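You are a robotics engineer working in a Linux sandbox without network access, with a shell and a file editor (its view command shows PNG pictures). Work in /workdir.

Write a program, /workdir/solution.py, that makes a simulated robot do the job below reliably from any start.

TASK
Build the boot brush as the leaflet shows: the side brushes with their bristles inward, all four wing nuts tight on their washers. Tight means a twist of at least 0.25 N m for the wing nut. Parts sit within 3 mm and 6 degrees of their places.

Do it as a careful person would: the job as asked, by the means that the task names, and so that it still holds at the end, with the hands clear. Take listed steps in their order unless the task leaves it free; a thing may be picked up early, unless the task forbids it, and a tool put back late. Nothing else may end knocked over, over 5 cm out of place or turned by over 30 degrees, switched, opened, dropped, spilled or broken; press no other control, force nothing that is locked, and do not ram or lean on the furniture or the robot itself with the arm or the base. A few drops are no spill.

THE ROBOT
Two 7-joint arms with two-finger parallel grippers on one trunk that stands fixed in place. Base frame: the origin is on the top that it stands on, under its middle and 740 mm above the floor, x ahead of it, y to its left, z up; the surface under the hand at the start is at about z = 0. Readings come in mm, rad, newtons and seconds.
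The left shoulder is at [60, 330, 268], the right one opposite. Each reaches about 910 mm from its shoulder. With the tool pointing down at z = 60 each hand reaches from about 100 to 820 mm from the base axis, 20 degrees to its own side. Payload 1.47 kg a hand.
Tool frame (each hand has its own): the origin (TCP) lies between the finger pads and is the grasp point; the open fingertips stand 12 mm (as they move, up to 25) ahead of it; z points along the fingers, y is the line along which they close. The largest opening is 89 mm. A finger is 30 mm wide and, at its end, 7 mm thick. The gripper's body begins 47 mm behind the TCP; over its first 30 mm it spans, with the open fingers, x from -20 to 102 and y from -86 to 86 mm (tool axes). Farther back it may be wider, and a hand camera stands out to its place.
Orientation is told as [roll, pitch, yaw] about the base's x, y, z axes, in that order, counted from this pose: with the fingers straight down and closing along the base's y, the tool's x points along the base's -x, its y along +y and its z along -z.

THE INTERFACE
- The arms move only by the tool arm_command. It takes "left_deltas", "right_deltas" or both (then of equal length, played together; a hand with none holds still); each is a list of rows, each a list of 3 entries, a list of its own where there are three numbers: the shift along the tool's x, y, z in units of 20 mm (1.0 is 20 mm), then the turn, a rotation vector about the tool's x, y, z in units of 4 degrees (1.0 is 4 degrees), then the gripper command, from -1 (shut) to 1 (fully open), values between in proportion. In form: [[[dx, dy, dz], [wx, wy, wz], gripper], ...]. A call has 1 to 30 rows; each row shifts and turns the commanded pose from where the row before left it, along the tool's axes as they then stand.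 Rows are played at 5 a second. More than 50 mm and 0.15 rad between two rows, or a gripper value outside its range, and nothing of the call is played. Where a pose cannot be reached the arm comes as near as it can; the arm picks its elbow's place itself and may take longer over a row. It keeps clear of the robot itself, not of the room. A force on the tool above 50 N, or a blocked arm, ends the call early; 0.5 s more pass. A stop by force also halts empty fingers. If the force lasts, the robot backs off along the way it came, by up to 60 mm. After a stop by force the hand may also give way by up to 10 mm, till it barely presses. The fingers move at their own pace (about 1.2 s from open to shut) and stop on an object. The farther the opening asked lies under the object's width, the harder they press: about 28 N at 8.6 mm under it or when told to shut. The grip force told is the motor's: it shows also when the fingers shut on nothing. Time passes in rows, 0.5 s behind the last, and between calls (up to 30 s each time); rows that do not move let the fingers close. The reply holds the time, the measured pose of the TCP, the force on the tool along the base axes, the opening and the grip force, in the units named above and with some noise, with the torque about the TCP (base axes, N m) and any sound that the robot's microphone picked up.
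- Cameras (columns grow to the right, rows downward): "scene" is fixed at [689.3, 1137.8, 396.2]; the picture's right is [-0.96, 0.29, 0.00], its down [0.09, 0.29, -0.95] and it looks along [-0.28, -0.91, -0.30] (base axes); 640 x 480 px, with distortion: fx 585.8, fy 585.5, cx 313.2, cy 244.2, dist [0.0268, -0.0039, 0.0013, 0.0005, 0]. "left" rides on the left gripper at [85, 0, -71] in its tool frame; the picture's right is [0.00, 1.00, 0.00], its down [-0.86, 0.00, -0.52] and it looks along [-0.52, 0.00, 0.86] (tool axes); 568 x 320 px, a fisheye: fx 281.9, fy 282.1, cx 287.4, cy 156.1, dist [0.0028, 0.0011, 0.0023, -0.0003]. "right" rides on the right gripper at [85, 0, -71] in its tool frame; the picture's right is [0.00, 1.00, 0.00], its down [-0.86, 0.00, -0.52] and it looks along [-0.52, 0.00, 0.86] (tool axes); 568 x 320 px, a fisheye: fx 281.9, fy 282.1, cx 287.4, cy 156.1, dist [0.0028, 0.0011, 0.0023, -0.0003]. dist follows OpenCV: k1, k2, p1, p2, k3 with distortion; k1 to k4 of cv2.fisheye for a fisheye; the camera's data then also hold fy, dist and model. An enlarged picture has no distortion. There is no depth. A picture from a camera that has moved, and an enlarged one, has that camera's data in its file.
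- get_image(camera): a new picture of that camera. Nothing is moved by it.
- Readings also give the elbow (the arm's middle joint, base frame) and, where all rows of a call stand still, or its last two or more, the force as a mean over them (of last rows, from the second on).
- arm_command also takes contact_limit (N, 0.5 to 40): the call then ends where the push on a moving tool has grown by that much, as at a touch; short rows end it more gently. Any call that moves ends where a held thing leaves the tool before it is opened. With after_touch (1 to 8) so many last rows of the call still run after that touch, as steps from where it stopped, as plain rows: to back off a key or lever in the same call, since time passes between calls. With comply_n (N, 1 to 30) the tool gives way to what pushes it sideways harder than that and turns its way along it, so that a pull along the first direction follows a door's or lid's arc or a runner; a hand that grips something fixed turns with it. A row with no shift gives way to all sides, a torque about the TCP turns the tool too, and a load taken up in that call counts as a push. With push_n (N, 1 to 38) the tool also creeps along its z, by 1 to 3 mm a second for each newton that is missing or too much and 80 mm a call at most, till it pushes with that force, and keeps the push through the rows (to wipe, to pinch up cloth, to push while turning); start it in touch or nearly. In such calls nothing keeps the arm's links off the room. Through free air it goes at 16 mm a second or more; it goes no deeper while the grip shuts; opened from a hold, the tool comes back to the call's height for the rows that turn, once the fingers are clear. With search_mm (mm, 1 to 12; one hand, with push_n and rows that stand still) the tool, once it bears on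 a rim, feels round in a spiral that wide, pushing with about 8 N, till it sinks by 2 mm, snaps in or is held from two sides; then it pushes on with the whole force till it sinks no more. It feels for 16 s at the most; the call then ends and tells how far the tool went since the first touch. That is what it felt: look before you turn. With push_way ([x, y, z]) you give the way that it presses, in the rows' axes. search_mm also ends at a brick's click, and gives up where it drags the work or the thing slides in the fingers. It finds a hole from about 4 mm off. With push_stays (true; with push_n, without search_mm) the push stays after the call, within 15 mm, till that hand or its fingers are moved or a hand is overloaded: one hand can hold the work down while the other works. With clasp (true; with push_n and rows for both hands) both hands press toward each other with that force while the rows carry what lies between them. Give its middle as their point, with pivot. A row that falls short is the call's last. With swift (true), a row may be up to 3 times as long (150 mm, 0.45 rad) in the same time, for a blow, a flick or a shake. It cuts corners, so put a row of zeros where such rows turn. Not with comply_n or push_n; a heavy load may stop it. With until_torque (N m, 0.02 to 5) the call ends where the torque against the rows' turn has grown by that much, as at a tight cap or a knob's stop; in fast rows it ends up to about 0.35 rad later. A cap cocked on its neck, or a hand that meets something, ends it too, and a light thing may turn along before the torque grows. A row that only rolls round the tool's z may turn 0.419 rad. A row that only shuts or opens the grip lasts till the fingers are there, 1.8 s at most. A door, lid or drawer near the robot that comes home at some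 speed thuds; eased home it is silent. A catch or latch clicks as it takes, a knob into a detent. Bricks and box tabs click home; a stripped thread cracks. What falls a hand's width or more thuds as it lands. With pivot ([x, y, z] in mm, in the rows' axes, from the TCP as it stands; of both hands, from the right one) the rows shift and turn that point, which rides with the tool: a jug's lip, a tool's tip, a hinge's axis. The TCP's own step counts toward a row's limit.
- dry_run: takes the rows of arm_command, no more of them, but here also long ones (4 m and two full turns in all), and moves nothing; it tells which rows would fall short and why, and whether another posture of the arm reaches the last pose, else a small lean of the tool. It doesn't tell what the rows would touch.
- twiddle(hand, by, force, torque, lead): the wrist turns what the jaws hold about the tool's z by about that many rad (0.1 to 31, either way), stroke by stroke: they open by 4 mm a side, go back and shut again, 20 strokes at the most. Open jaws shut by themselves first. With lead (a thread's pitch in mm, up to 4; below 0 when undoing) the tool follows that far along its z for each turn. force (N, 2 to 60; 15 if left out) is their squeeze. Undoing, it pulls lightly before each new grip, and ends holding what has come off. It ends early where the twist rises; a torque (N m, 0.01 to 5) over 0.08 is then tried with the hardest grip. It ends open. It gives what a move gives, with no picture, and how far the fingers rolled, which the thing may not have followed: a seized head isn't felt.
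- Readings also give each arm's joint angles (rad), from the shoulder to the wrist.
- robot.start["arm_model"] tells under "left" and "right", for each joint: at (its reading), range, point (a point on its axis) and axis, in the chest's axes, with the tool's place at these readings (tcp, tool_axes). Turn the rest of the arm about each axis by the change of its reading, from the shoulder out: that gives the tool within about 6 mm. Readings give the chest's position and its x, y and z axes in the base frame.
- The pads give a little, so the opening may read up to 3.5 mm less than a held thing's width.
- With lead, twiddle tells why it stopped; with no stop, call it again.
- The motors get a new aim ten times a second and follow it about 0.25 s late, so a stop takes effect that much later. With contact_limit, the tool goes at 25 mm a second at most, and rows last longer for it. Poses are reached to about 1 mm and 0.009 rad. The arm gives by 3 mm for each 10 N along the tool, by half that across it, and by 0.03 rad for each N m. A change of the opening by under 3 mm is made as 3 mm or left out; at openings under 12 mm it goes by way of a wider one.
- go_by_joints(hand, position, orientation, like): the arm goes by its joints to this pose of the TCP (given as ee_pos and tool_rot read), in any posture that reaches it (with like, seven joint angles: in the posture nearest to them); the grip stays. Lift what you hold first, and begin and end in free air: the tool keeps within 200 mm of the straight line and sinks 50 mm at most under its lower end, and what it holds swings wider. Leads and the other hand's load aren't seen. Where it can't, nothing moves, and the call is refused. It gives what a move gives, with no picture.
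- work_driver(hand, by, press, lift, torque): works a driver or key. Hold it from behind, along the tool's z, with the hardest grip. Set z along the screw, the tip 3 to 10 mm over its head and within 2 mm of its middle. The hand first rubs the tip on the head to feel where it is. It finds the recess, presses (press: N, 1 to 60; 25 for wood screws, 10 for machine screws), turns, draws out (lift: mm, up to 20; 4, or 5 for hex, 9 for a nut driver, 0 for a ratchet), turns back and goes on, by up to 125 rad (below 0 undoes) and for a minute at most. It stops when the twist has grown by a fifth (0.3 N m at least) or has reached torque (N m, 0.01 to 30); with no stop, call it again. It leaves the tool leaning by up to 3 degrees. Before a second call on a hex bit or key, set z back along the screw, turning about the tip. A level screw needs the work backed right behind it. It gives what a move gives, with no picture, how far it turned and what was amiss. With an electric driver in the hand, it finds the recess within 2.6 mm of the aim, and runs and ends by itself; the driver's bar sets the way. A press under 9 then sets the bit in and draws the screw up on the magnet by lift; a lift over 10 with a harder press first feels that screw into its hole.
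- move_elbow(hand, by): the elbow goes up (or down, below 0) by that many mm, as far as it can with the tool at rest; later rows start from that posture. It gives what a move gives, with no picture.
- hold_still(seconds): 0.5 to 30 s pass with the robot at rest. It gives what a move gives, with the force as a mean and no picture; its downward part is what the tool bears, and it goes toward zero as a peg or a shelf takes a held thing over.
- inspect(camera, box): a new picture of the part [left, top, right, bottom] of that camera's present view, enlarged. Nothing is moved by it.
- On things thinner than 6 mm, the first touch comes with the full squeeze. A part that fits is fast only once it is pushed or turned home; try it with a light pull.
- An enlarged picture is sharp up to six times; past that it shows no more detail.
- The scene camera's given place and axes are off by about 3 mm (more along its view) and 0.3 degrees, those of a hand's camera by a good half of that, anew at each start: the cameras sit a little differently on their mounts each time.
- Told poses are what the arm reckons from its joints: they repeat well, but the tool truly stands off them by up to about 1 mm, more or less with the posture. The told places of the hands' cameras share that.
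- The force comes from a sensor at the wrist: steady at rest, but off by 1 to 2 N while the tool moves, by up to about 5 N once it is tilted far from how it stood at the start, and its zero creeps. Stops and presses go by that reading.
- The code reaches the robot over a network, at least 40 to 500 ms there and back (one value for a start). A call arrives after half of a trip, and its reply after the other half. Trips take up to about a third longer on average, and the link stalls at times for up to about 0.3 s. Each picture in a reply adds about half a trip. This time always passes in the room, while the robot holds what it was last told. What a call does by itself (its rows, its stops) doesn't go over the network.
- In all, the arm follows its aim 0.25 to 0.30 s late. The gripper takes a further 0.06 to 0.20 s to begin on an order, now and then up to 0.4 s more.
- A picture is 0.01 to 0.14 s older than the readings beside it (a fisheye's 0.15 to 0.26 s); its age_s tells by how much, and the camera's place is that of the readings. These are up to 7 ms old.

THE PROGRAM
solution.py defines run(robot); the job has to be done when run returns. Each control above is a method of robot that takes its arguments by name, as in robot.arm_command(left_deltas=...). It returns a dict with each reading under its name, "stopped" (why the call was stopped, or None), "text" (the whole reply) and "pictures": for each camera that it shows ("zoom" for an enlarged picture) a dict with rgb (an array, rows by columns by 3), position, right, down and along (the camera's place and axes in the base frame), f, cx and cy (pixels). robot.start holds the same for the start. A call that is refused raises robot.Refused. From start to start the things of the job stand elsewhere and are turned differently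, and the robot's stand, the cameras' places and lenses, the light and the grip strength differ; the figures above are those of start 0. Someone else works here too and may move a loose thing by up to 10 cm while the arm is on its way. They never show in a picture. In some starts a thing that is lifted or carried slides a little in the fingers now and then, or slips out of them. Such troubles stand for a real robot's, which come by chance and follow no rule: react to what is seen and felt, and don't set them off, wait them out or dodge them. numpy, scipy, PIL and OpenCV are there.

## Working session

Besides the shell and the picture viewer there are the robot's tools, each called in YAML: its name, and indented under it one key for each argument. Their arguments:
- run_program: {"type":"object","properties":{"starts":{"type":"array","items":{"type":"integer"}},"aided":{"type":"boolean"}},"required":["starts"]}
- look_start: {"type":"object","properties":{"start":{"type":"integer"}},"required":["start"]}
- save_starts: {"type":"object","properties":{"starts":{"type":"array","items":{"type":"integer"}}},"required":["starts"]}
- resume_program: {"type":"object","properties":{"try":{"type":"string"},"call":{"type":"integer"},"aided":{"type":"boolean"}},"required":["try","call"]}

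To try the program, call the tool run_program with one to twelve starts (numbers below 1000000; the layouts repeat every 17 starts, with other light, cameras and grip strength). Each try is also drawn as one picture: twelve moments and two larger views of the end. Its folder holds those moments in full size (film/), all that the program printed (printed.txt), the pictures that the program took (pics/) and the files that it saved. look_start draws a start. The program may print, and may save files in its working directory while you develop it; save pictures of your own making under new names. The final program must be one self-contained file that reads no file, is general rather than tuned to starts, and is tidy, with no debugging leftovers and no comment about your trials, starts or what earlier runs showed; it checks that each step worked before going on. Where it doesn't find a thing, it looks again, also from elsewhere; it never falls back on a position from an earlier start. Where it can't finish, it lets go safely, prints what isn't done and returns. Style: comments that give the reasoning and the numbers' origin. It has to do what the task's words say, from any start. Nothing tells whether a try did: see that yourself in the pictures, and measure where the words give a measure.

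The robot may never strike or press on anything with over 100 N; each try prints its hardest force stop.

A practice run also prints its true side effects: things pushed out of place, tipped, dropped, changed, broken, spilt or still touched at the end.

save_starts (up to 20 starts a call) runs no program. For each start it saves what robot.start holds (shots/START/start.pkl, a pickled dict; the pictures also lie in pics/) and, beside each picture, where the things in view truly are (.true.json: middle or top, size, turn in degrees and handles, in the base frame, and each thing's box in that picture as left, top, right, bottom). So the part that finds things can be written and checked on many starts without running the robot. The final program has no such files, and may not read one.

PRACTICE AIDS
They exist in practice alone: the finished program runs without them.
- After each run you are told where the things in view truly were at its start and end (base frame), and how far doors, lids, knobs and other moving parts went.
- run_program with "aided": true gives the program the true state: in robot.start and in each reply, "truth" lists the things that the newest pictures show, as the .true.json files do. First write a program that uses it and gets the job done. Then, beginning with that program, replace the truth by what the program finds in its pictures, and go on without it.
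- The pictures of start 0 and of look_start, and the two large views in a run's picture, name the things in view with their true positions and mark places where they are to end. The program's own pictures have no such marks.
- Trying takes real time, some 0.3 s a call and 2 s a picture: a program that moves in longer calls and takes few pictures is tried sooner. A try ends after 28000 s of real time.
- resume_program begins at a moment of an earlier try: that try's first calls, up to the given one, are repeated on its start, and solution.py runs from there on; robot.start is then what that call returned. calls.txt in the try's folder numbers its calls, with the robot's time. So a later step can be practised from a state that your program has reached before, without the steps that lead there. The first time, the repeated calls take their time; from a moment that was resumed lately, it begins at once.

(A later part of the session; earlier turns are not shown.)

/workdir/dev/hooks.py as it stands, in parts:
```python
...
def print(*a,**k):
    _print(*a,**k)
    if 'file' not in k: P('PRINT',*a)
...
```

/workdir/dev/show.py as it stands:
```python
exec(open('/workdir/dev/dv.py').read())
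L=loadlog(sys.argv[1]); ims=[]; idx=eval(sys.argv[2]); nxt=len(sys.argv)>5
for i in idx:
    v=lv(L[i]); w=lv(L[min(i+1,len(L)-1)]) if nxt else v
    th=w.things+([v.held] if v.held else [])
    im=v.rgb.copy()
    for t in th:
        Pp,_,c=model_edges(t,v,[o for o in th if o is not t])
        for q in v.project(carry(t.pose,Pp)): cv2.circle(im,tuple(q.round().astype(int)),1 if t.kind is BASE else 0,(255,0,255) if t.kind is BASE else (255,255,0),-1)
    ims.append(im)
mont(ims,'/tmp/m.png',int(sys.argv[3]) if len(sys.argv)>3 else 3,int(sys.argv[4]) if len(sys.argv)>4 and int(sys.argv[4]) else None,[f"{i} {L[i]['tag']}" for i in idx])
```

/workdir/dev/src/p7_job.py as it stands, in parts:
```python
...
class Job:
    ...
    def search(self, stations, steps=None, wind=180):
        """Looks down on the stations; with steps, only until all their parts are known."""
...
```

```bash
cd /workdir; python3 - <<'E'
import re,glob,collections
for f in sorted(glob.glob('/workdir/runs/0[23][0-9]_*/trace.txt')):
    if f.split('/')[3]<'026': continue
    cur=None; out=[]
    for l in open(f):
        if '=====' in l:
            cur=None
            if 'side brush' in l: cur=[re.search(r'tilt (-?\d+)',l)[1]]; out.append(cur)
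        elif cur is not None:
            m=re.search(r'sink \[\s*([\d.]+)\s+8\. *\] (\w+) at \[\s*\S+\s+\S+\s+([\d.]+)',l)
            if m and m[2]=='True': cur.append('stop@'+m[3])
            if re.search(r'ease [\d.]+ False',l): cur.append('easeF')
            if 'PRINT' in l: cur.append(l.split('PRINT')[1].strip()[13:50])
    print(f.split('/')[3],out)
E
python3 dev/show.py 034_start55 '[48,49,50]' 3 480
```

```text
026_start28 []
026_start36 []
027_start28 [['0', 'stop@144.5'], ['-0', 'stop@145.5', 'easeF', 'stop@140.9']]
027_start29 [['-0', 'stop@145.4', ' no side brush is in sight and in rea', ' no side brush is in sight and in rea', ' no side brush is in sight and in rea', ' no side brush is in sight and in rea', ' no side brush is in sight and in rea', ' no side brush is in sight and in rea', ' no side brush is in sight and in rea', ' no side brush is in sight and in rea', 'ide brush is in sight and in reach.', ' side brush to fit, 4 x washer to fit']]
027_start31 [['-0'], ['0', 'stop@144.2']]
027_start36 [['0', 'stop@145.4', 'easeF', 'stop@145.'], ['-0']]
027_start38 [['-0', 'stop@144.9', 'easeF', 'stop@143.1'], ['-0', 'stop@137.4']]
027_start40 [['0', 'stop@144.1'], ['-0']]
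027_start43 [['0', ' the fingers did not close on the sid'], ['0', 'stop@144.3'], ['-0', 'stop@148.3']]
027_start44 [['-0', 'stop@141.'], ['0', 'stop@138.3']]
029_start1 []
029_start11 []
029_start12 []
029_start7 []
030_start11 []
030_start14 []
030_start16 []
030_start2 []
030_start5 []
031_start29 [['-0'], ['-0']]
031_start31 [['-0'], ['0']]
031_start43 [['0', 'stop@145.1'], ['0']]
031_start44 [['-0', 'stop@143.7'], ['0']]
031_start47 [['-0', 'stop@144.8'], ['-0', 'stop@144.4']]
031_start49 [['-0', 'stop@147.4', 'easeF', 'stop@147.3'], ['-0']]
031_start50 [['-0', 'stop@142.6', 'stop@144.7'], ['-0']]
031_start52 [['0', ' the side brush is no longer where it'], ['-0', 'stop@139.8', 'easeF', 'easeF'], ['0', ' the side brush is not seen in the ha'], ['-0', ' the arm stopped in row 4 (left hand)'], ['0']]
032_start51 [['-0'], ['-0']]
032_start53 [['-0'], ['-0']]
032_start54 [['-0', 'stop@145.6'], ['-0']]
032_start55 [['-0', 'stop@145.2', 'easeF', 'stop@145.3'], ['-0', 'stop@144.7', 'easeF']]
032_start56 [['0'], ['-0', 'stop@138.3']]
032_start57 [['0', 'stop@144.9', 'easeF', 'stop@143.7'], ['0', 'stop@140.5']]
032_start58 [['0', 'stop@145.'], ['0', 'stop@141.2']]
032_start59 [['-0', ' the arm stopped in row 6 (left hand)'], ['0', 'stop@146.7', 'easeF', 'easeF'], ['-0', ' the arm stopped in row 4 (left hand)'], ['-15']]
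032_start62 [['-0', 'stop@144.9', 'easeF'], ['-0', 'stop@138.1']]
032_start63 [['-0', 'easeF', 'stop@145.3', 'stop@141.4', 'easeF', 'easeF'], ['-0', 'stop@145.4']]
032_start65 [['-0', 'stop@156.', 'easeF', 'stop@138.4'], ['-0', 'stop@145.4']]
032_start66 [['-0', ' the arm stopped in row 5 (left hand)'], ['0'], ['-15', ' the arm stopped in row 4 (left hand)'], ['-0', 'stop@146.']]
033_start0 [['0'], ['-0'], ['0'], ['15'], ['0'], ['0'], ['0'], ['-0'], ['-0']]
033_start10 [['0'], ['0'], ['0']]
033_start12 [['-0'], ['-0'], ['-15'], ['-0'], ['0'], ['-0'], ['-0'], ['-0'], ['-0'], ['-0'], ['-0'], ['-0'], ['-0'], ['0']]
033_start14 [['-0'], ['-0'], ['15'], ['-0'], ['0'], ['-0']]
033_start16 [['-0'], ['0'], ['-0'], ['-0'], ['-0'], ['0'], ['0']]
033_start3 [['0'], ['-0'], ['-0'], ['0'], ['0'], ['0'], ['-0'], ['15'], ['-0'], ['0'], ['0'], ['0'], ['0'], ['-0'], ['-0'], ['-0'], ['-0'], ['0'], ['0'], ['0']]
033_start6 [['-0'], ['-15'], ['-0'], ['-15'], ['-0'], ['0'], ['15']]
033_start9 [['-15'], ['-15'], ['-0'], ['-0'], ['0'], ['-15']]
034_start55 [['27', 'stop@149.7', 'stop@142.5', 'easeF', ' the side brush is not seen in the ha'], ['27', 'stop@144.1'], ['27']]
034_start57 [['27', 'stop@148.8'], ['27']]
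034_start62 [['27', 'stop@149.8', 'easeF'], ['27', 'stop@149.9']]
034_start63 [['27'], ['27', 'stop@159.6']]
```

View /tmp/m.png

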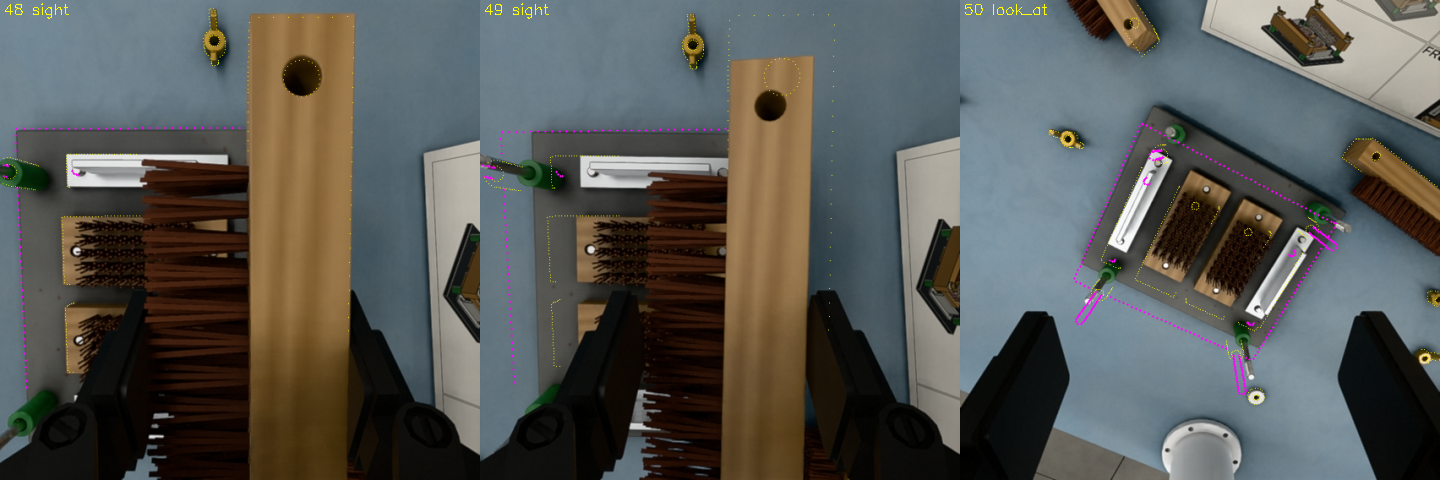

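```bash
cd /workdir; show(){ awk -v n=$2 '/=====/{on=0} /===== side brush/{c++; if(c==n) on=1} on' runs/$1/trace.txt | sed -n '/settled/,$p' | sed -n '/fit sight/,$p' | cut -c1-170; }; echo 59; show 032_start59 2 | head -70; echo 63; show 032_start63 1 | head -110
```

```text
59
[453 769s]   fit sight #64 base [ 0.21 -0.68  0.  ] [-0.   -0.   -0.21] 0.99 [0.61 0.91]
[455 771s]   settled [ 0.02 -0.13  0.2 ] [-0.09 -0.02 -0.22]
[456 772s]     hold at [349.7 324.8 172.6] e [-0.05 -0.21  0.19] [-0.09 -0.02 -0.22] F [-0.5 -0.1 -2.8] T [ 0.06 -0.14 -0.02] op 54.9
[456 772s]   ease from
[457 774s]     hold at [349.7 324.7 171.9] e [-0.12 -0.13 -0.31] [-0.09 -0.02 -0.22] F [-0.4 -0.1 -2.7] T [ 0.06 -0.14 -0.01] op 54.9
[458 775s]     hold at [349.8 324.8 170.2] e [ 0.   -0.15  0.22] [-0.09 -0.02 -0.21] F [-0.1  0.  -2.6] T [ 0.05 -0.08 -0.01] op 54.9
[459 776s]     hold at [349.8 325.  169.6] e [ 0.07 -0.33 -0.32] [-0.09 -0.02 -0.19] F [-0.1 -0.3 -2.5] T [ 0.08 -0.05 -0.02] op 54.9
[460 778s]     hold at [349.9 324.9 169.1] e [ 0.04 -0.29 -0.93] [ 0.19 -0.08 -0.25] F [-2.9  0.3  0. ] T [0.12 0.09 0.02] op 54.9
[461 779s]     hold at [349.8 325.  169.2] e [ 0.37  0.09 -1.38] [-0.04 -0.08 -0.18] F [-0.7  0.1 -0.1] T [-0.02  0.11 -0.02] op 54.9
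[462 780s]     hold at [349.7 324.8 168.9] e [ 0.15  0.22 -1.47] [ 0.08 -0.2  -0.18] F [-1.1  0.1  1.8] T [0.1  0.1  0.08] op 54.9
[463 781s]     hold at [349.6 324.9 168.9] e [ 0.22  0.22 -1.29] [ 0.08 -0.2  -0.01] F [-1.1  0.4  1.9] T [0.06 0.13 0.06] op 54.9
[464 783s]     hold at [349.2 324.9 167.8] e [-0.05  0.1   0.02] [-0.04 -0.03  0.13] F [-1.1 -0.3 -3. ] T [ 0.06 -0.07  0.  ] op 54.9
[465 784s]     hold at [349.1 324.8 167.1] e [-0.05  0.17 -0.48] [-0.1  -0.03  0.28] F [-0.4 -0.1 -2.6] T [ 0.09 -0.08  0.01] op 54.9
[466 785s]     hold at [349.1 325.  165.3] e [0.08 0.02 0.18] [-0.1  -0.03  0.33] F [ 0.2 -0.3 -2.5] T [ 0.1  -0.04 -0.01] op 54.9
[466 785s]   ease 6.8 True
[467 787s]    stop: stopped in row 6 (left hand): the force on the tool changed by as much []
[467 787s]   sink [66.8  8. ] True at [349.  325.1 146.7] e [-0.  0.  0.] [ 0.  0. -0.] F [-0.6 -0.3 -2.8] T [ 0.04 -0.1   0.  ] op 54.9
[467 787s]   ease from
[468 788s]     hold at [349.1 325.  146.6] e [ 0.05  0.14 -1.1 ] [-0.   -0.12  0.03] F [-0.1 -0.3 -1.1] T [ 0.02 -0.04 -0.01] op 54.9
[469 790s]     hold at [349.2 325.  146.6] e [ 0.09  0.12 -1.79] [ 0.11 -0.06  0.05] F [-0.9 -0.4  2. ] T [0.06 0.03 0.  ] op 54.9
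[470 791s]     hold at [349.2 325.  146.6] e [ 0.21  0.14 -1.55] [ 0.11 -0.06  0.08] F [-0.6 -0.2  2.5] T [-0.01  0.1  -0.05] op 54.9
[471 792s]     hold at [349.2 325.  146.6] e [ 0.25  0.14 -1.16] [ 0.11 -0.06  0.03] F [-0.4 -0.2  2.4] T [-0.01  0.12 -0.07] op 54.9
[472 794s]     hold at [349.1 325.  146.6] e [ 0.18  0.02 -0.8 ] [ 0.11 -0.06 -0.05] F [-0.2  0.  -0.2] T [ 0.07 -0.08  0.01] op 54.9
[473 795s]     hold at [349.1 325.  146.6] e [ 0.11 -0.01 -1.22] [ 0.11 -0.06 -0.  ] F [-0.4  0.1 -0.4] T [ 0.06 -0.05  0.03] op 54.9
[473 795s]   ease 3 False
[474 796s]    stop: stopped in row 2 (left hand): the force on the tool changed by as much []
[474 796s]   sink [6.5 3.  0.8] True at [348.7 325.  146.5] e [-0.  0.  0.] [-0.  0.  0.] F [-0.3 -0.2 -2.8] T [ 0.06 -0.09 -0.01] op 54.9
[476 798s]   fit in_hand #65 side brush [-0.26 -0.17  0.72] [ 0.04  0.34 -0.14] 1.00 [0.92 0.5 ]
[476 798s]   fit sight #65 base [ 0.41 -0.39  0.  ] [-0.   -0.   -0.21] 0.99 [0.61 0.92]
[478 801s]   settled [ 0.34 -0.29  0.04] [ 0.04 -0.21 -0.03]
[479 802s]     hold at [350.  325.4 172.8] e [ 0.4  -0.21 -0.16] [-0.02 -0.21 -0.03] F [ 0.   0.  -2.9] T [ 0.05 -0.07 -0.01] op 54.9
[479 802s]   ease from
[480 803s]     hold at [350.6 325.6 171.8] e [ 0.95  0.11 -0.36] [-0.02 -0.21 -0.03] F [ 0.1 -0.3 -2.8] T [ 0.1  -0.05 -0.02] op 54.9
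[481 804s]     hold at [351.  325.5 170.2] e [1.18 0.41 0.07] [-0.02 -0.21 -0.05] F [ 0.  -0.4 -2.8] T [ 0.11 -0.07 -0.01] op 54.9
[482 806s]     hold at [351.4 325.5 169.7] e [ 1.52  0.65 -0.59] [ 0.04  0.02 -0.1 ] F [-0.2 -0.5 -1.3] T [ 0.17 -0.11 -0.01] op 54.9
[483 807s]     hold at [350.8 325.5 169.8] e [ 1.25  0.16 -1.42] [ 0.04  0.02 -0.1 ] F [ 0.1 -0.2 -1.2] T [ 0.15 -0.12 -0.03] op 54.9
[484 808s]     hold at [351.  325.5 169.6] e [ 1.4   0.26 -1.91] [ 0.04  0.14 -0.02] F [-0.1 -0.4  1.6] T [ 0.16 -0.04 -0.08] op 54.9
[485 810s]     hold at [351.  325.6 169.5] e [ 1.57  0.14 -1.66] [ 0.16  0.14 -0.14] F [ 0.3 -0.2  1.7] T [ 0.22 -0.07 -0.07] op 54.9
[486 811s]     hold at [351.  325.6 169.5] e [ 1.56  0.05 -1.48] [ 0.16  0.14 -0.24] F [ 0.3 -0.2  1.5] T [ 0.29 -0.14 -0.04] op 54.9
[487 812s]     hold at [351.  325.6 169.5] e [ 1.55 -0.04 -1.36] [ 0.16  0.03 -0.29] F [0.3 0.  1.7] T [ 0.21 -0.09 -0.05] op 54.9
[488 813s]     hold at [351.  325.6 169.5] e [ 1.5  -0.1  -1.18] [ 0.16  0.03 -0.36] F [0.2 0.1 1.5] T [ 0.28 -0.16  0.01] op 54.9
[488 813s]   ease 7.2 False
[490 815s]   fit in_hand #66 side brush [0.19 0.13 1.23] [-0.14 -0.1   0.12] 1.00 [0.92 0.49]
[490 815s]   fit sight #66 base [ 0.05 -0.75  0.  ] [-0.   -0.   -0.17] 0.99 [0.61 0.92]
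[494 820s]   settled [-0.25 -0.25 -0.09] [ 0.13 -0.08 -0.1 ]
[495 821s]     hold at [347.8 322.7 172.7] e [ 1.04  0.11 -0.35] [ 0.3  -0.19 -0.25] F [ 0.  -0.3 -3. ] T [ 0.1  -0.07 -0.01] op 54.9
[495 821s]   ease from
[496 822s]     hold at [347.9 322.8 170.9] e [1.18 0.11 0.25] [ 0.3  -0.19 -0.25] F [ 0.1 -0.2 -2.7] T [ 0.08 -0.05 -0.01] op 54.9
[497 824s]     hold at [348.  322.4 170.2] e [ 0.92  0.45 -0.15] [ 0.3  -0.19 -0.25] F [ 0.  -0.4 -2.6] T [ 0.1  -0.06 -0.02] op 54.9
[498 825s]     hold at [348.2 322.8 169.2] e [ 1.37  0.32 -0.24] [ 0.3  -0.19 -0.27] F [ 0.2  0.2 -2. ] T [ 0.09 -0.07  0.  ] op 54.9
[499 826s]     hold at [348.2 323.1 169.1] e [ 1.47  0.18 -1.04] [ 0.02 -0.07 -0.31] F [ 0.1  0.9 -0.1] T [ 0.01  0.07 -0.04] op 54.9
[500 828s]     hold at [348.2 323.3 168.9] e [ 1.38  0.23 -1.17] [ 0.13 -0.19 -0.42] F [-0.6  1.2  2.2] T [-0.02  0.14 -0.02] op 54.9
[501 829s]     hold at [348.  323.4 169. ] e [ 1.14  0.37 -0.91] [-0.1  -0.18 -0.43] F [0.2 0.7 0. ] T [-0.01  0.05  0.01] op 54.9
[502 830s]     hold at [348.  323.4 169. ] e [ 0.92  0.51 -1.2 ] [ 0.02 -0.18 -0.4 ] F [ 0.   0.6 -0.2] T [0.03 0.04 0.04] op 54.9
[503 831s]     hold at [348.3 324.2 166.8] e [1.54 0.32 0.64] [-0.1  0.1 -0.2] F [-0.1 -0.2 -2.6] T [ 0.08 -0.07 -0.02] op 54.9
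[504 833s]     hold at [348.2 324.2 166.3] e [1.47 0.29 0.05] [-0.1   0.1  -0.21] F [ 0.  -0.2 -2.6] T [ 0.07 -0.07 -0.02] op 54.9
[505 834s]     hold at [348.  324.3 165.8] e [ 1.4   0.1  -0.53] [-0.1   0.1  -0.23] F [-0.3  0.  -2.6] T [ 0.06 -0.11 -0.01] op 54.9
[506 835s]     hold at [348.1 324.7 164.1] e [1.76 0.   0.09] [-0.1   0.1  -0.23] F [-0.2  0.  -2.6] T [ 0.05 -0.09 -0.02] op 54.9
[506 835s]   ease 7.2 True
[507 839s]   sink [65.6  8. ] False at [347.6 324.4  98.6] e [ 1.2  -0.17 -0.04] [-0.1   0.1  -0.34] F [ 0.   0.1 -2.5] T [ 0.03 -0.06 -0.02] op 54.9
[508 841s]    stop: stopped in row 6 (left hand): the force on the tool changed by as much []
[508 841s]   sink [4.6 3.  0.8] True at [347.7 324.3  97. ] e [0. 0. 0.] [-0. -0.  0.] F [-0.1  0.  -1.9] T [ 0.    0.01 -0.03] op 54.9
[512 845s]   fit seen_at #67 base [-0.11 -0.1   0.  ] [ 0.   -0.   -0.09] 1.00 [0.42 0.46]
[512 845s]   fit on_seat #67 side brush [0.61 0.39 1.05] [-0.09  0.39  0.  ] 0.96 [0.92 0.69]
[512 845s]   seen_at side brush [0.61 0.39 1.05] [-0.09  0.39  0.  ]
63
[333 570s]   fit sight #45 base [ 0.46 -0.85  0.  ] [-0.   -0.   -0.14] 0.99 [0.61 0.91]
[337 575s]   settled [-0.87  0.34  0.28] [-0.29  0.    0.18]
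[338 577s]     hold at [363.3 323.2 169. ] e [-0.95  1.33  0.44] [-0.04 -0.34  0.07] F [-1.6 -2.  -3.6] T [0.   0.01 0.08] op 55.2
[338 577s]   ease from
[339 578s]     hold at [363.4 323.4 168.1] e [-0.74  1.25  0.14] [ 0.31 -0.57 -0.05] F [-3.1 -2.8 -1.8] T [-0.14  0.22  0.07] op 54.8
[340 579s]     hold at [363.1 323.2 167.2] e [-0.69  1.29  0.39] [ 0.31 -0.06  0.01] F [-1.  -0.8 -2.8] T [0.05 0.   0.04] op 54.8
[341 581s]     hold at [363.2 323.1 167.2] e [-0.95  1.59 -0.57] [ 0.42 -0.06 -0.  ] F [-4.5 -2.9  0. ] T [0.04 0.13 0.01] op 54.8
[342 582s]     hold at [363.1 323.3 167.3] e [-0.19  1.68 -0.77] [ 0.2  -0.11 -0.24] F [-2.3 -3.  -1.1] T [0.03 0.02 0.05] op 54.8
[343 584s]     hold at [363.  323.1 167.1] e [-0.09  1.7  -1.01] [ 0.19 -0.    0.11] F [-1.  -1.  -1.2] T [ 0.06 -0.03  0.08] op 54.8
[344 585s]     hold at [363.  323.1 167.1] e [-0.35  1.81 -1.5 ] [ 0.19 -0.    0.11] F [-2.6 -3.6  1.5] T [ 0.09 -0.02  0.1 ] op 54.8
[345 586s]     hold at [363.  323.  166.9] e [ 0.01  1.72 -0.96] [0.42 0.11 0.15] F [-1.3 -1.   1.7] T [ 0.14 -0.02  0.07] op 54.8
[346 588s]     hold at [362.9 323.  166.9] e [-0.29  1.79 -0.58] [0.3  0.23 0.14] F [-0.2 -0.3 -0.7] T [ 0.17 -0.11  0.08] op 54.8
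[346 588s]   ease 6.6 False
[348 590s]   fit in_hand #46 side brush [-0.66  0.43 -0.28] [ 0.99  0.65 -0.27] 1.00 [0.91 0.47]
[348 590s]   fit sight #46 base [ 0.82 -0.85  0.  ] [-0.   -0.   -0.12] 0.99 [0.62 0.91]
[352 595s]   settled [0.55 0.16 0.36] [-0.24 -0.14 -0.34]
[353 597s]     hold at [364.1 324.3 168.6] e [0.64 1.28 0.08] [ 0.1  -0.09 -0.1 ] F [ 0.4  0.1 -3. ] T [0.04 0.02 0.  ] op 54.8
[353 597s]   ease from
[354 598s]     hold at [363.8 324.5 168.1] e [ 0.55  0.94 -0.63] [ 0.1  -0.32 -0.1 ] F [-0.2 -0.2 -2.7] T [ 0.    0.06 -0.02] op 54.8
[355 599s]     hold at [363.7 324.1 166.2] e [0.37 1.21 0.17] [ 0.1  -0.21 -0.13] F [-0.5 -0.7 -3.1] T [0.01 0.06 0.01] op 54.8
[356 601s]     hold at [363.8 324.3 165.5] e [ 0.88  1.13 -0.33] [ 0.1  -0.21 -0.12] F [ 0.1 -0.2 -2.8] T [0.01 0.05 0.  ] op 54.8
[357 602s]     hold at [363.6 324.1 164.2] e [ 0.7   1.14 -0.17] [ 0.1  -0.21 -0.12] F [ 0.3  0.  -3. ] T [ 0.04  0.   -0.01] op 54.8
[358 604s]     hold at [363.6 324.2 163.2] e [ 0.8   1.06 -0.37] [ 0.1  -0.21 -0.13] F [ 0.3  0.1 -3. ] T [0.02 0.   0.01] op 54.8
[359 605s]     hold at [363.7 324.2 161.5] e [0.89 1.14 0.13] [ 0.1  -0.21 -0.12] F [ 0.2  0.2 -3. ] T [ 0.01 -0.01  0.  ] op 54.8
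[359 605s]   ease 6.5 True
[360 607s]    stop: stopped in row 6 (left hand): the force on the tool changed by as much []
[360 607s]   sink [66.7  8. ] True at [363.8 323.9 145.3] e [ 0. -0.  0.] [ 0. -0. -0.] F [-0.2 -0.1 -3.1] T [0.02 0.02 0.  ] op 54.8
[360 607s]   ease from
[361 608s]     hold at [363.8 323.8 145.2] e [ 0.09  0.15 -1.1 ] [-0.    0.11  0.06] F [-0.3 -0.3 -1.5] T [ 0.05  0.03 -0.02] op 54.8
[362 610s]     hold at [363.7 323.7 144.9] e [ 0.15  0.2  -1.55] [0.11 0.17 0.03] F [-1.3 -0.9  1.4] T [ 0.16 -0.03 -0.03] op 54.8
[363 611s]     hold at [362.7 323.2 144.5] e [-0.45  0.01 -1.03] [ 0.06  0.57 -0.02] F [1.2 0.8 0.6] T [ 0.28 -0.18 -0.03] op 54.8
[364 612s]     hold at [362.8 323.2 144.7] e [-0.64  0.08 -1.35] [ 0.06  0.4  -0.13] F [-0.2 -0.3  0.1] T [ 0.2  -0.14 -0.02] op 54.8
[365 614s]     hold at [362.8 323.2 144.5] e [-0.46  0.11 -1.42] [ 0.06  0.46 -0.16] F [-1.3 -0.5  1.8] T [ 0.26 -0.12 -0.01] op 54.8
[366 615s]     hold at [362.8 323.2 144.5] e [-0.04  0.27 -1.18] [ 0.06  0.46 -0.18] F [-1.2 -0.6  1.6] T [ 0.27 -0.14 -0.01] op 54.8
[367 616s]     hold at [361.8 323.4 143.4] e [-0.26 -0.42  0.09] [-0.    0.17  0.2 ] F [ 0.5  0.3 -3.2] T [0.07 0.01 0.02] op 54.8
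[368 618s]     hold at [361.8 323.2 142.3] e [-0.44 -0.25 -0.01] [0.05 0.17 0.23] F [ 0.1  0.2 -3.2] T [ 0.04 -0.01  0.01] op 54.8
[368 618s]   ease 3 True
[369 621s]   sink [47.5  8. ] False at [362.2 323.6  95.9] e [ 0.13 -0.28 -1.07] [ 0.06 -0.    0.23] F [ 0.3  0.2 -2. ] T [-0.06  0.1   0.02] op 54.8
[370 622s]    stop: stopped in row 4 (left hand): the force on the tool changed by as much []
[370 622s]   sink [5.6 3.  0.8] True at [362.1 323.5  95.8] e [0. 0. 0.] [ 0.  0. -0.] F [ 0.5  0.  -1.9] T [-0.03  0.14  0.03] op 54.8
[372 626s]   fit in_hand #47 side brush [ 0.16  0.14 -0.1 ] [ 0.11 -0.02  0.11] 0.99 [0.91 0.46]
[372 626s]   fit sight #47 base [ 0.9  -0.93  0.  ] [-0.   -0.   -0.09] 0.99 [0.6  0.89]
[376 631s]   settled [ 0.03 -0.09  0.13] [ 0.17 -0.22  0.09]
[377 632s]     hold at [362.1 322.7 169. ] e [ 0.37 -0.36  0.6 ] [0.04 0.08 0.18] F [ 0.2  0.2 -3. ] T [ 0.03  0.   -0.01] op 54.8
[377 632s]   ease from
[378 634s]     hold at [362.3 322.7 167.8] e [ 0.53 -0.23  0.6 ] [0.04 0.08 0.18] F [ 0.2  0.2 -3.2] T [0.02 0.01 0.  ] op 54.8
[379 635s]     hold at [362.1 322.6 167.4] e [ 0.32 -0.28 -0.2 ] [0.04 0.08 0.2 ] F [ 0.2  0.4 -3. ] T [0.03 0.   0.01] op 54.8
[380 637s]     hold at [362.2 322.7 165.3] e [ 0.42 -0.26  0.7 ] [0.04 0.08 0.11] F [ 0.   0.4 -3.3] T [0.02 0.02 0.01] op 54.8
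[381 638s]     hold at [362.2 322.8 164.5] e [ 0.49 -0.26  0.3 ] [0.04 0.08 0.15] F [ 0.2  0.4 -3.1] T [0.05 0.   0.  ] op 54.8
[382 639s]     hold at [362.2 322.9 162.9] e [ 0.52 -0.3   0.7 ] [0.04 0.08 0.28] F [ 0.2  0.4 -3.3] T [0.01 0.01 0.01] op 54.8
[383 641s]     hold at [361.9 323.  162. ] e [ 0.33 -0.53  0.4 ] [0.04 0.08 0.31] F [ 0.4  0.2 -3.1] T [ 0.02  0.03 -0.01] op 54.8
[384 642s]     hold at [362.2 322.8 160.8] e [ 0.39 -0.22  0.4 ] [0.04 0.08 0.31] F [ 0.4  0.2 -3.1] T [0.01 0.03 0.  ] op 54.8
[384 642s]   ease 7.0 True
[385 644s]    stop: stopped in row 6 (left hand): the force on the tool changed by as much []
[385 644s]   sink [66.1  8. ] True at [362.7 323.  141.4] e [ 0. -0.  0.] [ 0.  0. -0.] F [ 0.   0.6 -3.3] T [0.02 0.05 0.04] op 54.8
[385 644s]   ease from
[386 646s]     hold at [362.7 322.9 141.9] e [-0.07  0.2  -1.7 ] [-0.12  0.11  0.14] F [ 2.   2.4 -2.1] T [ 0.01  0.07 -0.05] op 54.8
[387 647s]     hold at [362.7 322.8 141.3] e [-0.83  0.4  -2.04] [ 0.12  0.4  -0.04] F [-0.5 -0.1  0.4] T [ 0.18 -0.04  0.  ] op 54.8
[388 648s]     hold at [362.2 323.5 139.7] e [-0.59 -0.41 -0.62] [ 0.   -0.11 -0.02] F [ 3.1  1.9 -2.1] T [ 0.    0.08 -0.01] op 54.8
[389 650s]     hold at [362.7 323.4 138.7] e [-1.1  -0.16 -0.56] [-0.   -0.    0.09] F [-0.5 -0.2 -3.4] T [ 0.    0.02 -0.02] op 54.8
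[390 651s]     hold at [362.8 323.5 137.9] e [-0.76 -0.13 -0.95] [ 0.    0.   -0.04] F [ 0.2  0.2 -3. ] T [-0.01  0.03  0.  ] op 54.8
[390 651s]   ease 3 True
[391 654s]   sink [43.1  8. ] False at [362.9 323.1  95.8] e [-0.93  0.24 -1.93] [ 0.11 -0.57  0.01] F [0.1 2.1 0.5] T [-0.15  0.36  0.01] op 54.8
[392 655s]    stop: stopped in row 3 (left hand): the force on the tool changed by as much []
[392 655s]   sink [5.8 3.  0.8] True at [362.7 323.   95.5] e [ 0. -0.  0.] [ 0.  0. -0.] F [ 1.   0.5 -1.8] T [-0.05  0.17 -0.01] op 54.8
[394 659s]   fit in_hand #48 side brush [-0.04 -0.    0.  ] [-0.06  0.01  0.01] 1.00 [0.91 0.47]
[394 659s]   fit sight #48 base [ 0.8  -0.89  0.  ] [-0.   -0.   -0.12] 0.99 [0.6 0.9]
[398 664s]   settled [ 0.88 -0.1   0.05] [0.06 0.08 0.11]
[399 666s]     hold at [366.4 326.3 169.1] e [0.56 0.7  0.75] [0.14 0.11 0.27] F [ 0.4  0.2 -3. ] T [0.02 0.02 0.  ] op 54.8
[399 666s]   ease from
[400 667s]     hold at [366.4 326.4 168.7] e [ 0.64  0.63 -0.05] [ 0.08 -0.06  0.27] F [ 0.5  0.3 -2. ] T [-0.04  0.1   0.  ] op 54.8
[401 668s]     hold at [366.1 326.4 168.3] e [ 0.38  0.45 -0.56] [ 0.09 -0.06 -0.02] F [ 0.3  1.4 -0.1] T [-0.19  0.32 -0.11] op 54.8
[402 670s]     hold at [366.2 326.4 168.1] e [ 0.29  0.76 -0.68] [ 0.09  0.06 -0.32] F [1.  1.1 1.5] T [-0.17  0.33 -0.07] op 54.8
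[403 671s]     hold at [366.1 326.5 168. ] e [ 0.01  0.69 -0.44] [ 0.32  0.05 -0.09] F [-0.4  0.4  2.1] T [0.04 0.12 0.13] op 54.8
[404 672s]     hold at [365.8 326.5 168.1] e [-0.1   0.66 -0.21] [-0.03  0.05  0.13] F [ 0.   0.8 -0.1] T [-0.12  0.21 -0.03] op 54.8
[405 674s]     hold at [365.8 326.5 168.1] e [-0.12  0.84 -0.54] [-0.03  0.05  0.08] F [-0.3  0.9  0. ] T [-0.21  0.34 -0.09] op 54.8
[406 675s]     hold at [365.8 326.5 168.1] e [-0.09  1.09 -0.84] [-0.03  0.17 -0.07] F [-0.4  0.6  1.8] T [-0.1   0.23 -0.05] op 54.8
[407 676s]     hold at [365.7 327.1 168.1] e [ 0.31  0.77 -0.59] [-0.03  0.17 -0.27] F [0.1 0.1 2.2] T [-0.13  0.29 -0.01] op 54.8
[407 676s]   ease 6.9 False
[409 678s]   fit in_hand #49 side brush [-0.2  -0.31  1.14] [ 0.15 -0.09 -0.24] 1.00 [0.91 0.49]
[409 678s]   fit sight #49 base [ 0.66 -0.78  0.  ] [-0.   -0.   -0.04] 0.99 [0.61 0.9 ]
[413 684s]   settled [-0.68  0.34 -0.29] [-0.04 -0.12 -0.09]
[414 685s]     hold at [364.7 321.5 171.2] e [-0.32  0.66  0.61] [-0.09  0.35 -0.13] F [ 0.3  0.3 -3. ] T [ 0.    0.04 -0.01] op 54.8
[414 685s]   ease from
[415 687s]     hold at [364.9 321.5 169.3] e [-0.17  0.79  1.31] [-0.09  0.35 -0.13] F [ 0.3  0.4 -2.8] T [-0.02  0.02 -0.01] op 54.8
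[416 688s]     hold at [364.9 321.7 168.7] e [-0.05  0.66  0.77] [-0.09  0.35 -0.13] F [ 0.3  0.3 -3. ] T [-0.01  0.02 -0.01] op 54.8
[417 689s]     hold at [364.9 321.5 167.8] e [-0.18  0.81  0.47] [ 0.03  0.52 -0.07] F [ 0.3  0.  -1.6] T [ 0.1  -0.01  0.  ] op 54.8
[418 691s]     hold at [365.2 321.6 167.8] e [ 0.16  0.88 -0.31] [ 0.03  0.52 -0.05] F [-0.3 -0.1  1.3] T [ 0.23 -0.13  0.  ] op 54.8
[419 692s]     hold at [365.1 321.7 167.7] e [ 0.33  0.76 -0.12] [0.14 0.63 0.02] F [0.4 0.5 1.6] T [ 0.26 -0.18  0.01] op 54.8
[420 694s]     hold at [365.1 321.7 167.7] e [0.28 0.78 0.06] [0.14 0.63 0.06] F [0.3 0.6 2.1] T [ 0.18 -0.06 -0.02] op 54.8
[421 695s]     hold at [365.  321.7 167.7] e [0.15 0.77 0.39] [ 0.03  0.57 -0.02] F [-0.1 -0.1 -0.1] T [ 0.13 -0.1  -0.01] op 54.8
[422 696s]     hold at [365.1 321.7 167.8] e [ 0.37  0.83 -0.03] [ 0.03  0.57 -0.02] F [-0.3  0.  -0.2] T [ 0.1  -0.09  0.01] op 54.8
[423 698s]     hold at [364.6 321.9 167.7] e [ 0.29  0.39 -0.3 ] [0.02 0.69 0.19] F [ 1.4 -0.2  1.1] T [ 0.2  -0.19 -0.11] op 54.8
[423 698s]   ease 7.2 False
[425 700s]   fit in_hand #50 side brush [ 0.04 -0.12  0.87] [-0.07 -0.1  -0.06] 1.00 [0.91 0.49]
[425 700s]   fit sight #50 base [ 0.7  -0.52  0.  ] [-0.   -0.   -0.15] 0.99 [0.61 0.92]
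[428 704s]   settled [ 0.32  0.09 -0.21] [-0.08 -0.05 -0.08]
[429 705s]     hold at [362.7 325.6 170.9] e [0.42 0.15 0.76] [ 0.14  0.11 -0.17] F [ 0.1  0.3 -2.5] T [-0.01 -0.01 -0.01] op 54.8
[429 705s]   ease from
[430 707s]     hold at [362.6 325.6 169.5] e [0.34 0.08 0.96] [ 0.14  0.11 -0.17] F [ 0.1  0.3 -2.6] T [0. 0. 0.] op 54.8
[431 708s]     hold at [362.8 325.6 168.2] e [0.5  0.21 1.06] [ 0.14  0.11 -0.15] F [-0.1  0.5 -2.6] T [-0.03 -0.03 -0.01] op 54.8
[432 709s]     hold at [362.8 325.7 167.5] e [0.57 0.21 0.57] [ 0.14  0.11 -0.15] F [ 0.1  0.5 -2.6] T [-0.04 -0.02 -0.01] op 54.8
[433 711s]     hold at [362.8 325.3 167. ] e [ 0.29  0.56 -0.13] [ 0.25  0.17 -0.15] F [-2.5 -1.8  1.3] T [ 0.09 -0.06  0.04] op 54.8
[434 712s]     hold at [362.2 325.1 166.8] e [0.54 0.35 0.01] [ 0.02 -0.   -0.07] F [ 1.4 -0.9 -0.7] T [-0.17  0.09  0.02] op 54.8
[435 714s]     hold at [362.  324.9 165.5] e [ 0.2  -0.08  0.64] [ 0.14  0.11 -0.13] F [ 0.6 -0.4 -2.8] T [-0.02  0.    0.02] op 54.8
[436 715s]     hold at [362.1 324.  163.8] e [-0.3   0.45  1.14] [0.14 0.11 0.03] F [ 0.3  0.4 -2.7] T [-0.01  0.01 -0.01] op 54.8
[437 716s]     hold at [362.2 324.1 163.2] e [-0.21  0.43  0.54] [0.14 0.11 0.03] F [ 0.2  0.4 -2.7] T [-0.03  0.01  0.  ] op 54.8
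[437 716s]   ease 7.2 True
[438 720s]   sink [66.8  8. ] False at [362.1 324.3  96.2] e [-0.16  0.21  0.72] [ 0.14  0.29 -0.08] F [ 2.5 -1.7 -1.6] T [0.03 0.04 0.06] op 54.8
[439 722s]    stop: stopped in row 5 (left hand): the force on the tool changed by as much []
```

```bash
cd /workdir; ls dev; grep -l "comply_n\|push_n" runs/*/solution.py | head -20; cat runs/032_start55/calls.txt | sed -n '340,375p' | cut -c1-160
```

```text
benches.pkl
cal.pkl
crop.py
data.py
dv.py
geo.py
hooks.py
lib0.py
lib1.py
mk.sh
mkbench.py
mont.py
show.py
src
src_v1
src_v2
src_v3
tamb.py
tempty.py
tfall.py
tplan.py
tsurvey.py
x_fall.py
x_force.py
x_reach.py
x_undo.py
runs/008_start0/solution.py
runs/009_start0/solution.py
runs/010_start0/solution.py
runs/011_start0/solution.py
runs/012_start0/solution.py
runs/013_start0/solution.py
runs/014_start0/solution.py
runs/014_start1/solution.py
runs/015_start2/solution.py
runs/015_start3/solution.py
runs/015_start4/solution.py
runs/015_start5/solution.py
runs/015_start6/solution.py
runs/015_start7/solution.py
runs/015_start8/solution.py
runs/015_start9/solution.py
runs/016_start10/solution.py
runs/016_start11/solution.py
runs/016_start12/solution.py
runs/016_start13/solution.py
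340 535.6 s arm_command
341 536.9 s arm_command
342 538.2 s arm_command
343 540.0 s arm_command
344 541.3 s arm_command
345 542.6 s arm_command
346 543.8 s arm_command
347 545.1 s arm_command
348 546.4 s arm_command
349 547.6 s arm_command
350 549.0 s arm_command
351 551.2 s arm_command
352 551.4 s inspect
353 552.7 s arm_command
354 553.8 s arm_command
355 554.9 s arm_command
356 555.9 s arm_command
357 557.2 s arm_command
358 558.5 s arm_command
359 559.7 s arm_command
360 561.0 s arm_command
361 562.3 s arm_command
362 563.5 s arm_command
363 564.8 s arm_command
364 566.6 s arm_command
365 567.9 s arm_command
366 569.1 s arm_command
367 570.4 s arm_command
368 571.7 s arm_command
369 572.9 s arm_command
370 574.2 s arm_command
371 576.9 s arm_command
372 578.2 s arm_command
373 579.8 s arm_command
374 581.7 s arm_command
375 582.9 s arm_command
```

```bash
cd /workdir; cat > dev/tins.py <<'E'
import re,glob,collections,sys
S=collections.defaultdict(collections.Counter); H=collections.defaultdict(list)
for pat in sys.argv[1:]:
  for f in sorted(glob.glob(f'/workdir/runs/{pat}/trace.txt')):
    kind=None; ev=''; holds=0
    def flush():
        if kind and ev: S[kind][ev]+=1; H[kind].append(holds)
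    for l in open(f):
        if '=====' in l or 'REPEAT' in l:
            flush(); ev=''; holds=0
            if '=====' in l: kind=l.split('===== ')[1].split(' pick')[0]
        elif re.search(r'fit sight #\d+ base',l): ev+='S'
        elif re.search(r'ease [-\d.]+ False',l): ev+='f'
        elif re.search(r'sink \[\s*[\d.]+\s+8\. *\] True',l): ev+='x'
        elif 'WIGGLE' in l: ev+='w'
        elif 'PRINT' in l and ev: ev+='!'
        elif ' hold at' in l and 'turn' not in ev: holds+=1
        elif '  turn ' in l and kind: flush(); kind=None
    flush()
for k in S: print(k,'holds %.1f'%(sum(H[k])/len(H[k])),S[k].most_common())
E
python3 dev/tins.py '027_*' '031_*' '032_*' '034_*'
```

```text
sole brush holds 7.5 [('S', 63), ('SxfS', 1)]
scraper holds 8.4 [('S', 62), ('SSSfSfSfS', 1), ('SfS', 1)]
spacer holds 7.7 [('S', 128)]
side brush holds 15.2 [('Sx', 25), ('S', 22), ('SxfSx', 7), ('SxfS', 3), ('Sx!!!!!!!!!!', 1), ('SxSx', 1), ('SSxSfSfS', 1), ('SxfSfS', 1), ('SS', 1), ('SfSxSxSfSfS', 1), ('Sxxf!', 1)]
washer holds 7.9 [('S', 120), ('S!!!!!!!!!!', 2)]
wing nut holds 5.8 [('S', 106), ('S!', 50), ('SfS', 5), ('S!!!', 2), ('Sf!!!', 1), ('SfSfSfSfS', 1)]
```

```bash
cd /workdir; for d in runs/027_* runs/031_* runs/032_* runs/034_*; do python3 dev/tins.py $(basename $d) | grep -E "SSSf|SfSfSf|SSxSf|Sf!" | sed "s|^|$d |" | cut -c1-200; done
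```

```text
runs/031_start44 scraper holds 29.0 [('S', 1), ('SSSfSfSfS', 1)]
runs/031_start52 side brush holds 25.0 [('SSxSfSfS', 1), ('S', 1)]
runs/034_start57 wing nut holds 1.9 [('S!', 12), ('S', 3), ('Sf!!!', 1)]
runs/034_start63 wing nut holds 3.4 [('S!', 14), ('S', 2), ('SfSfSfSfS', 1), ('S!!!', 1)]
```

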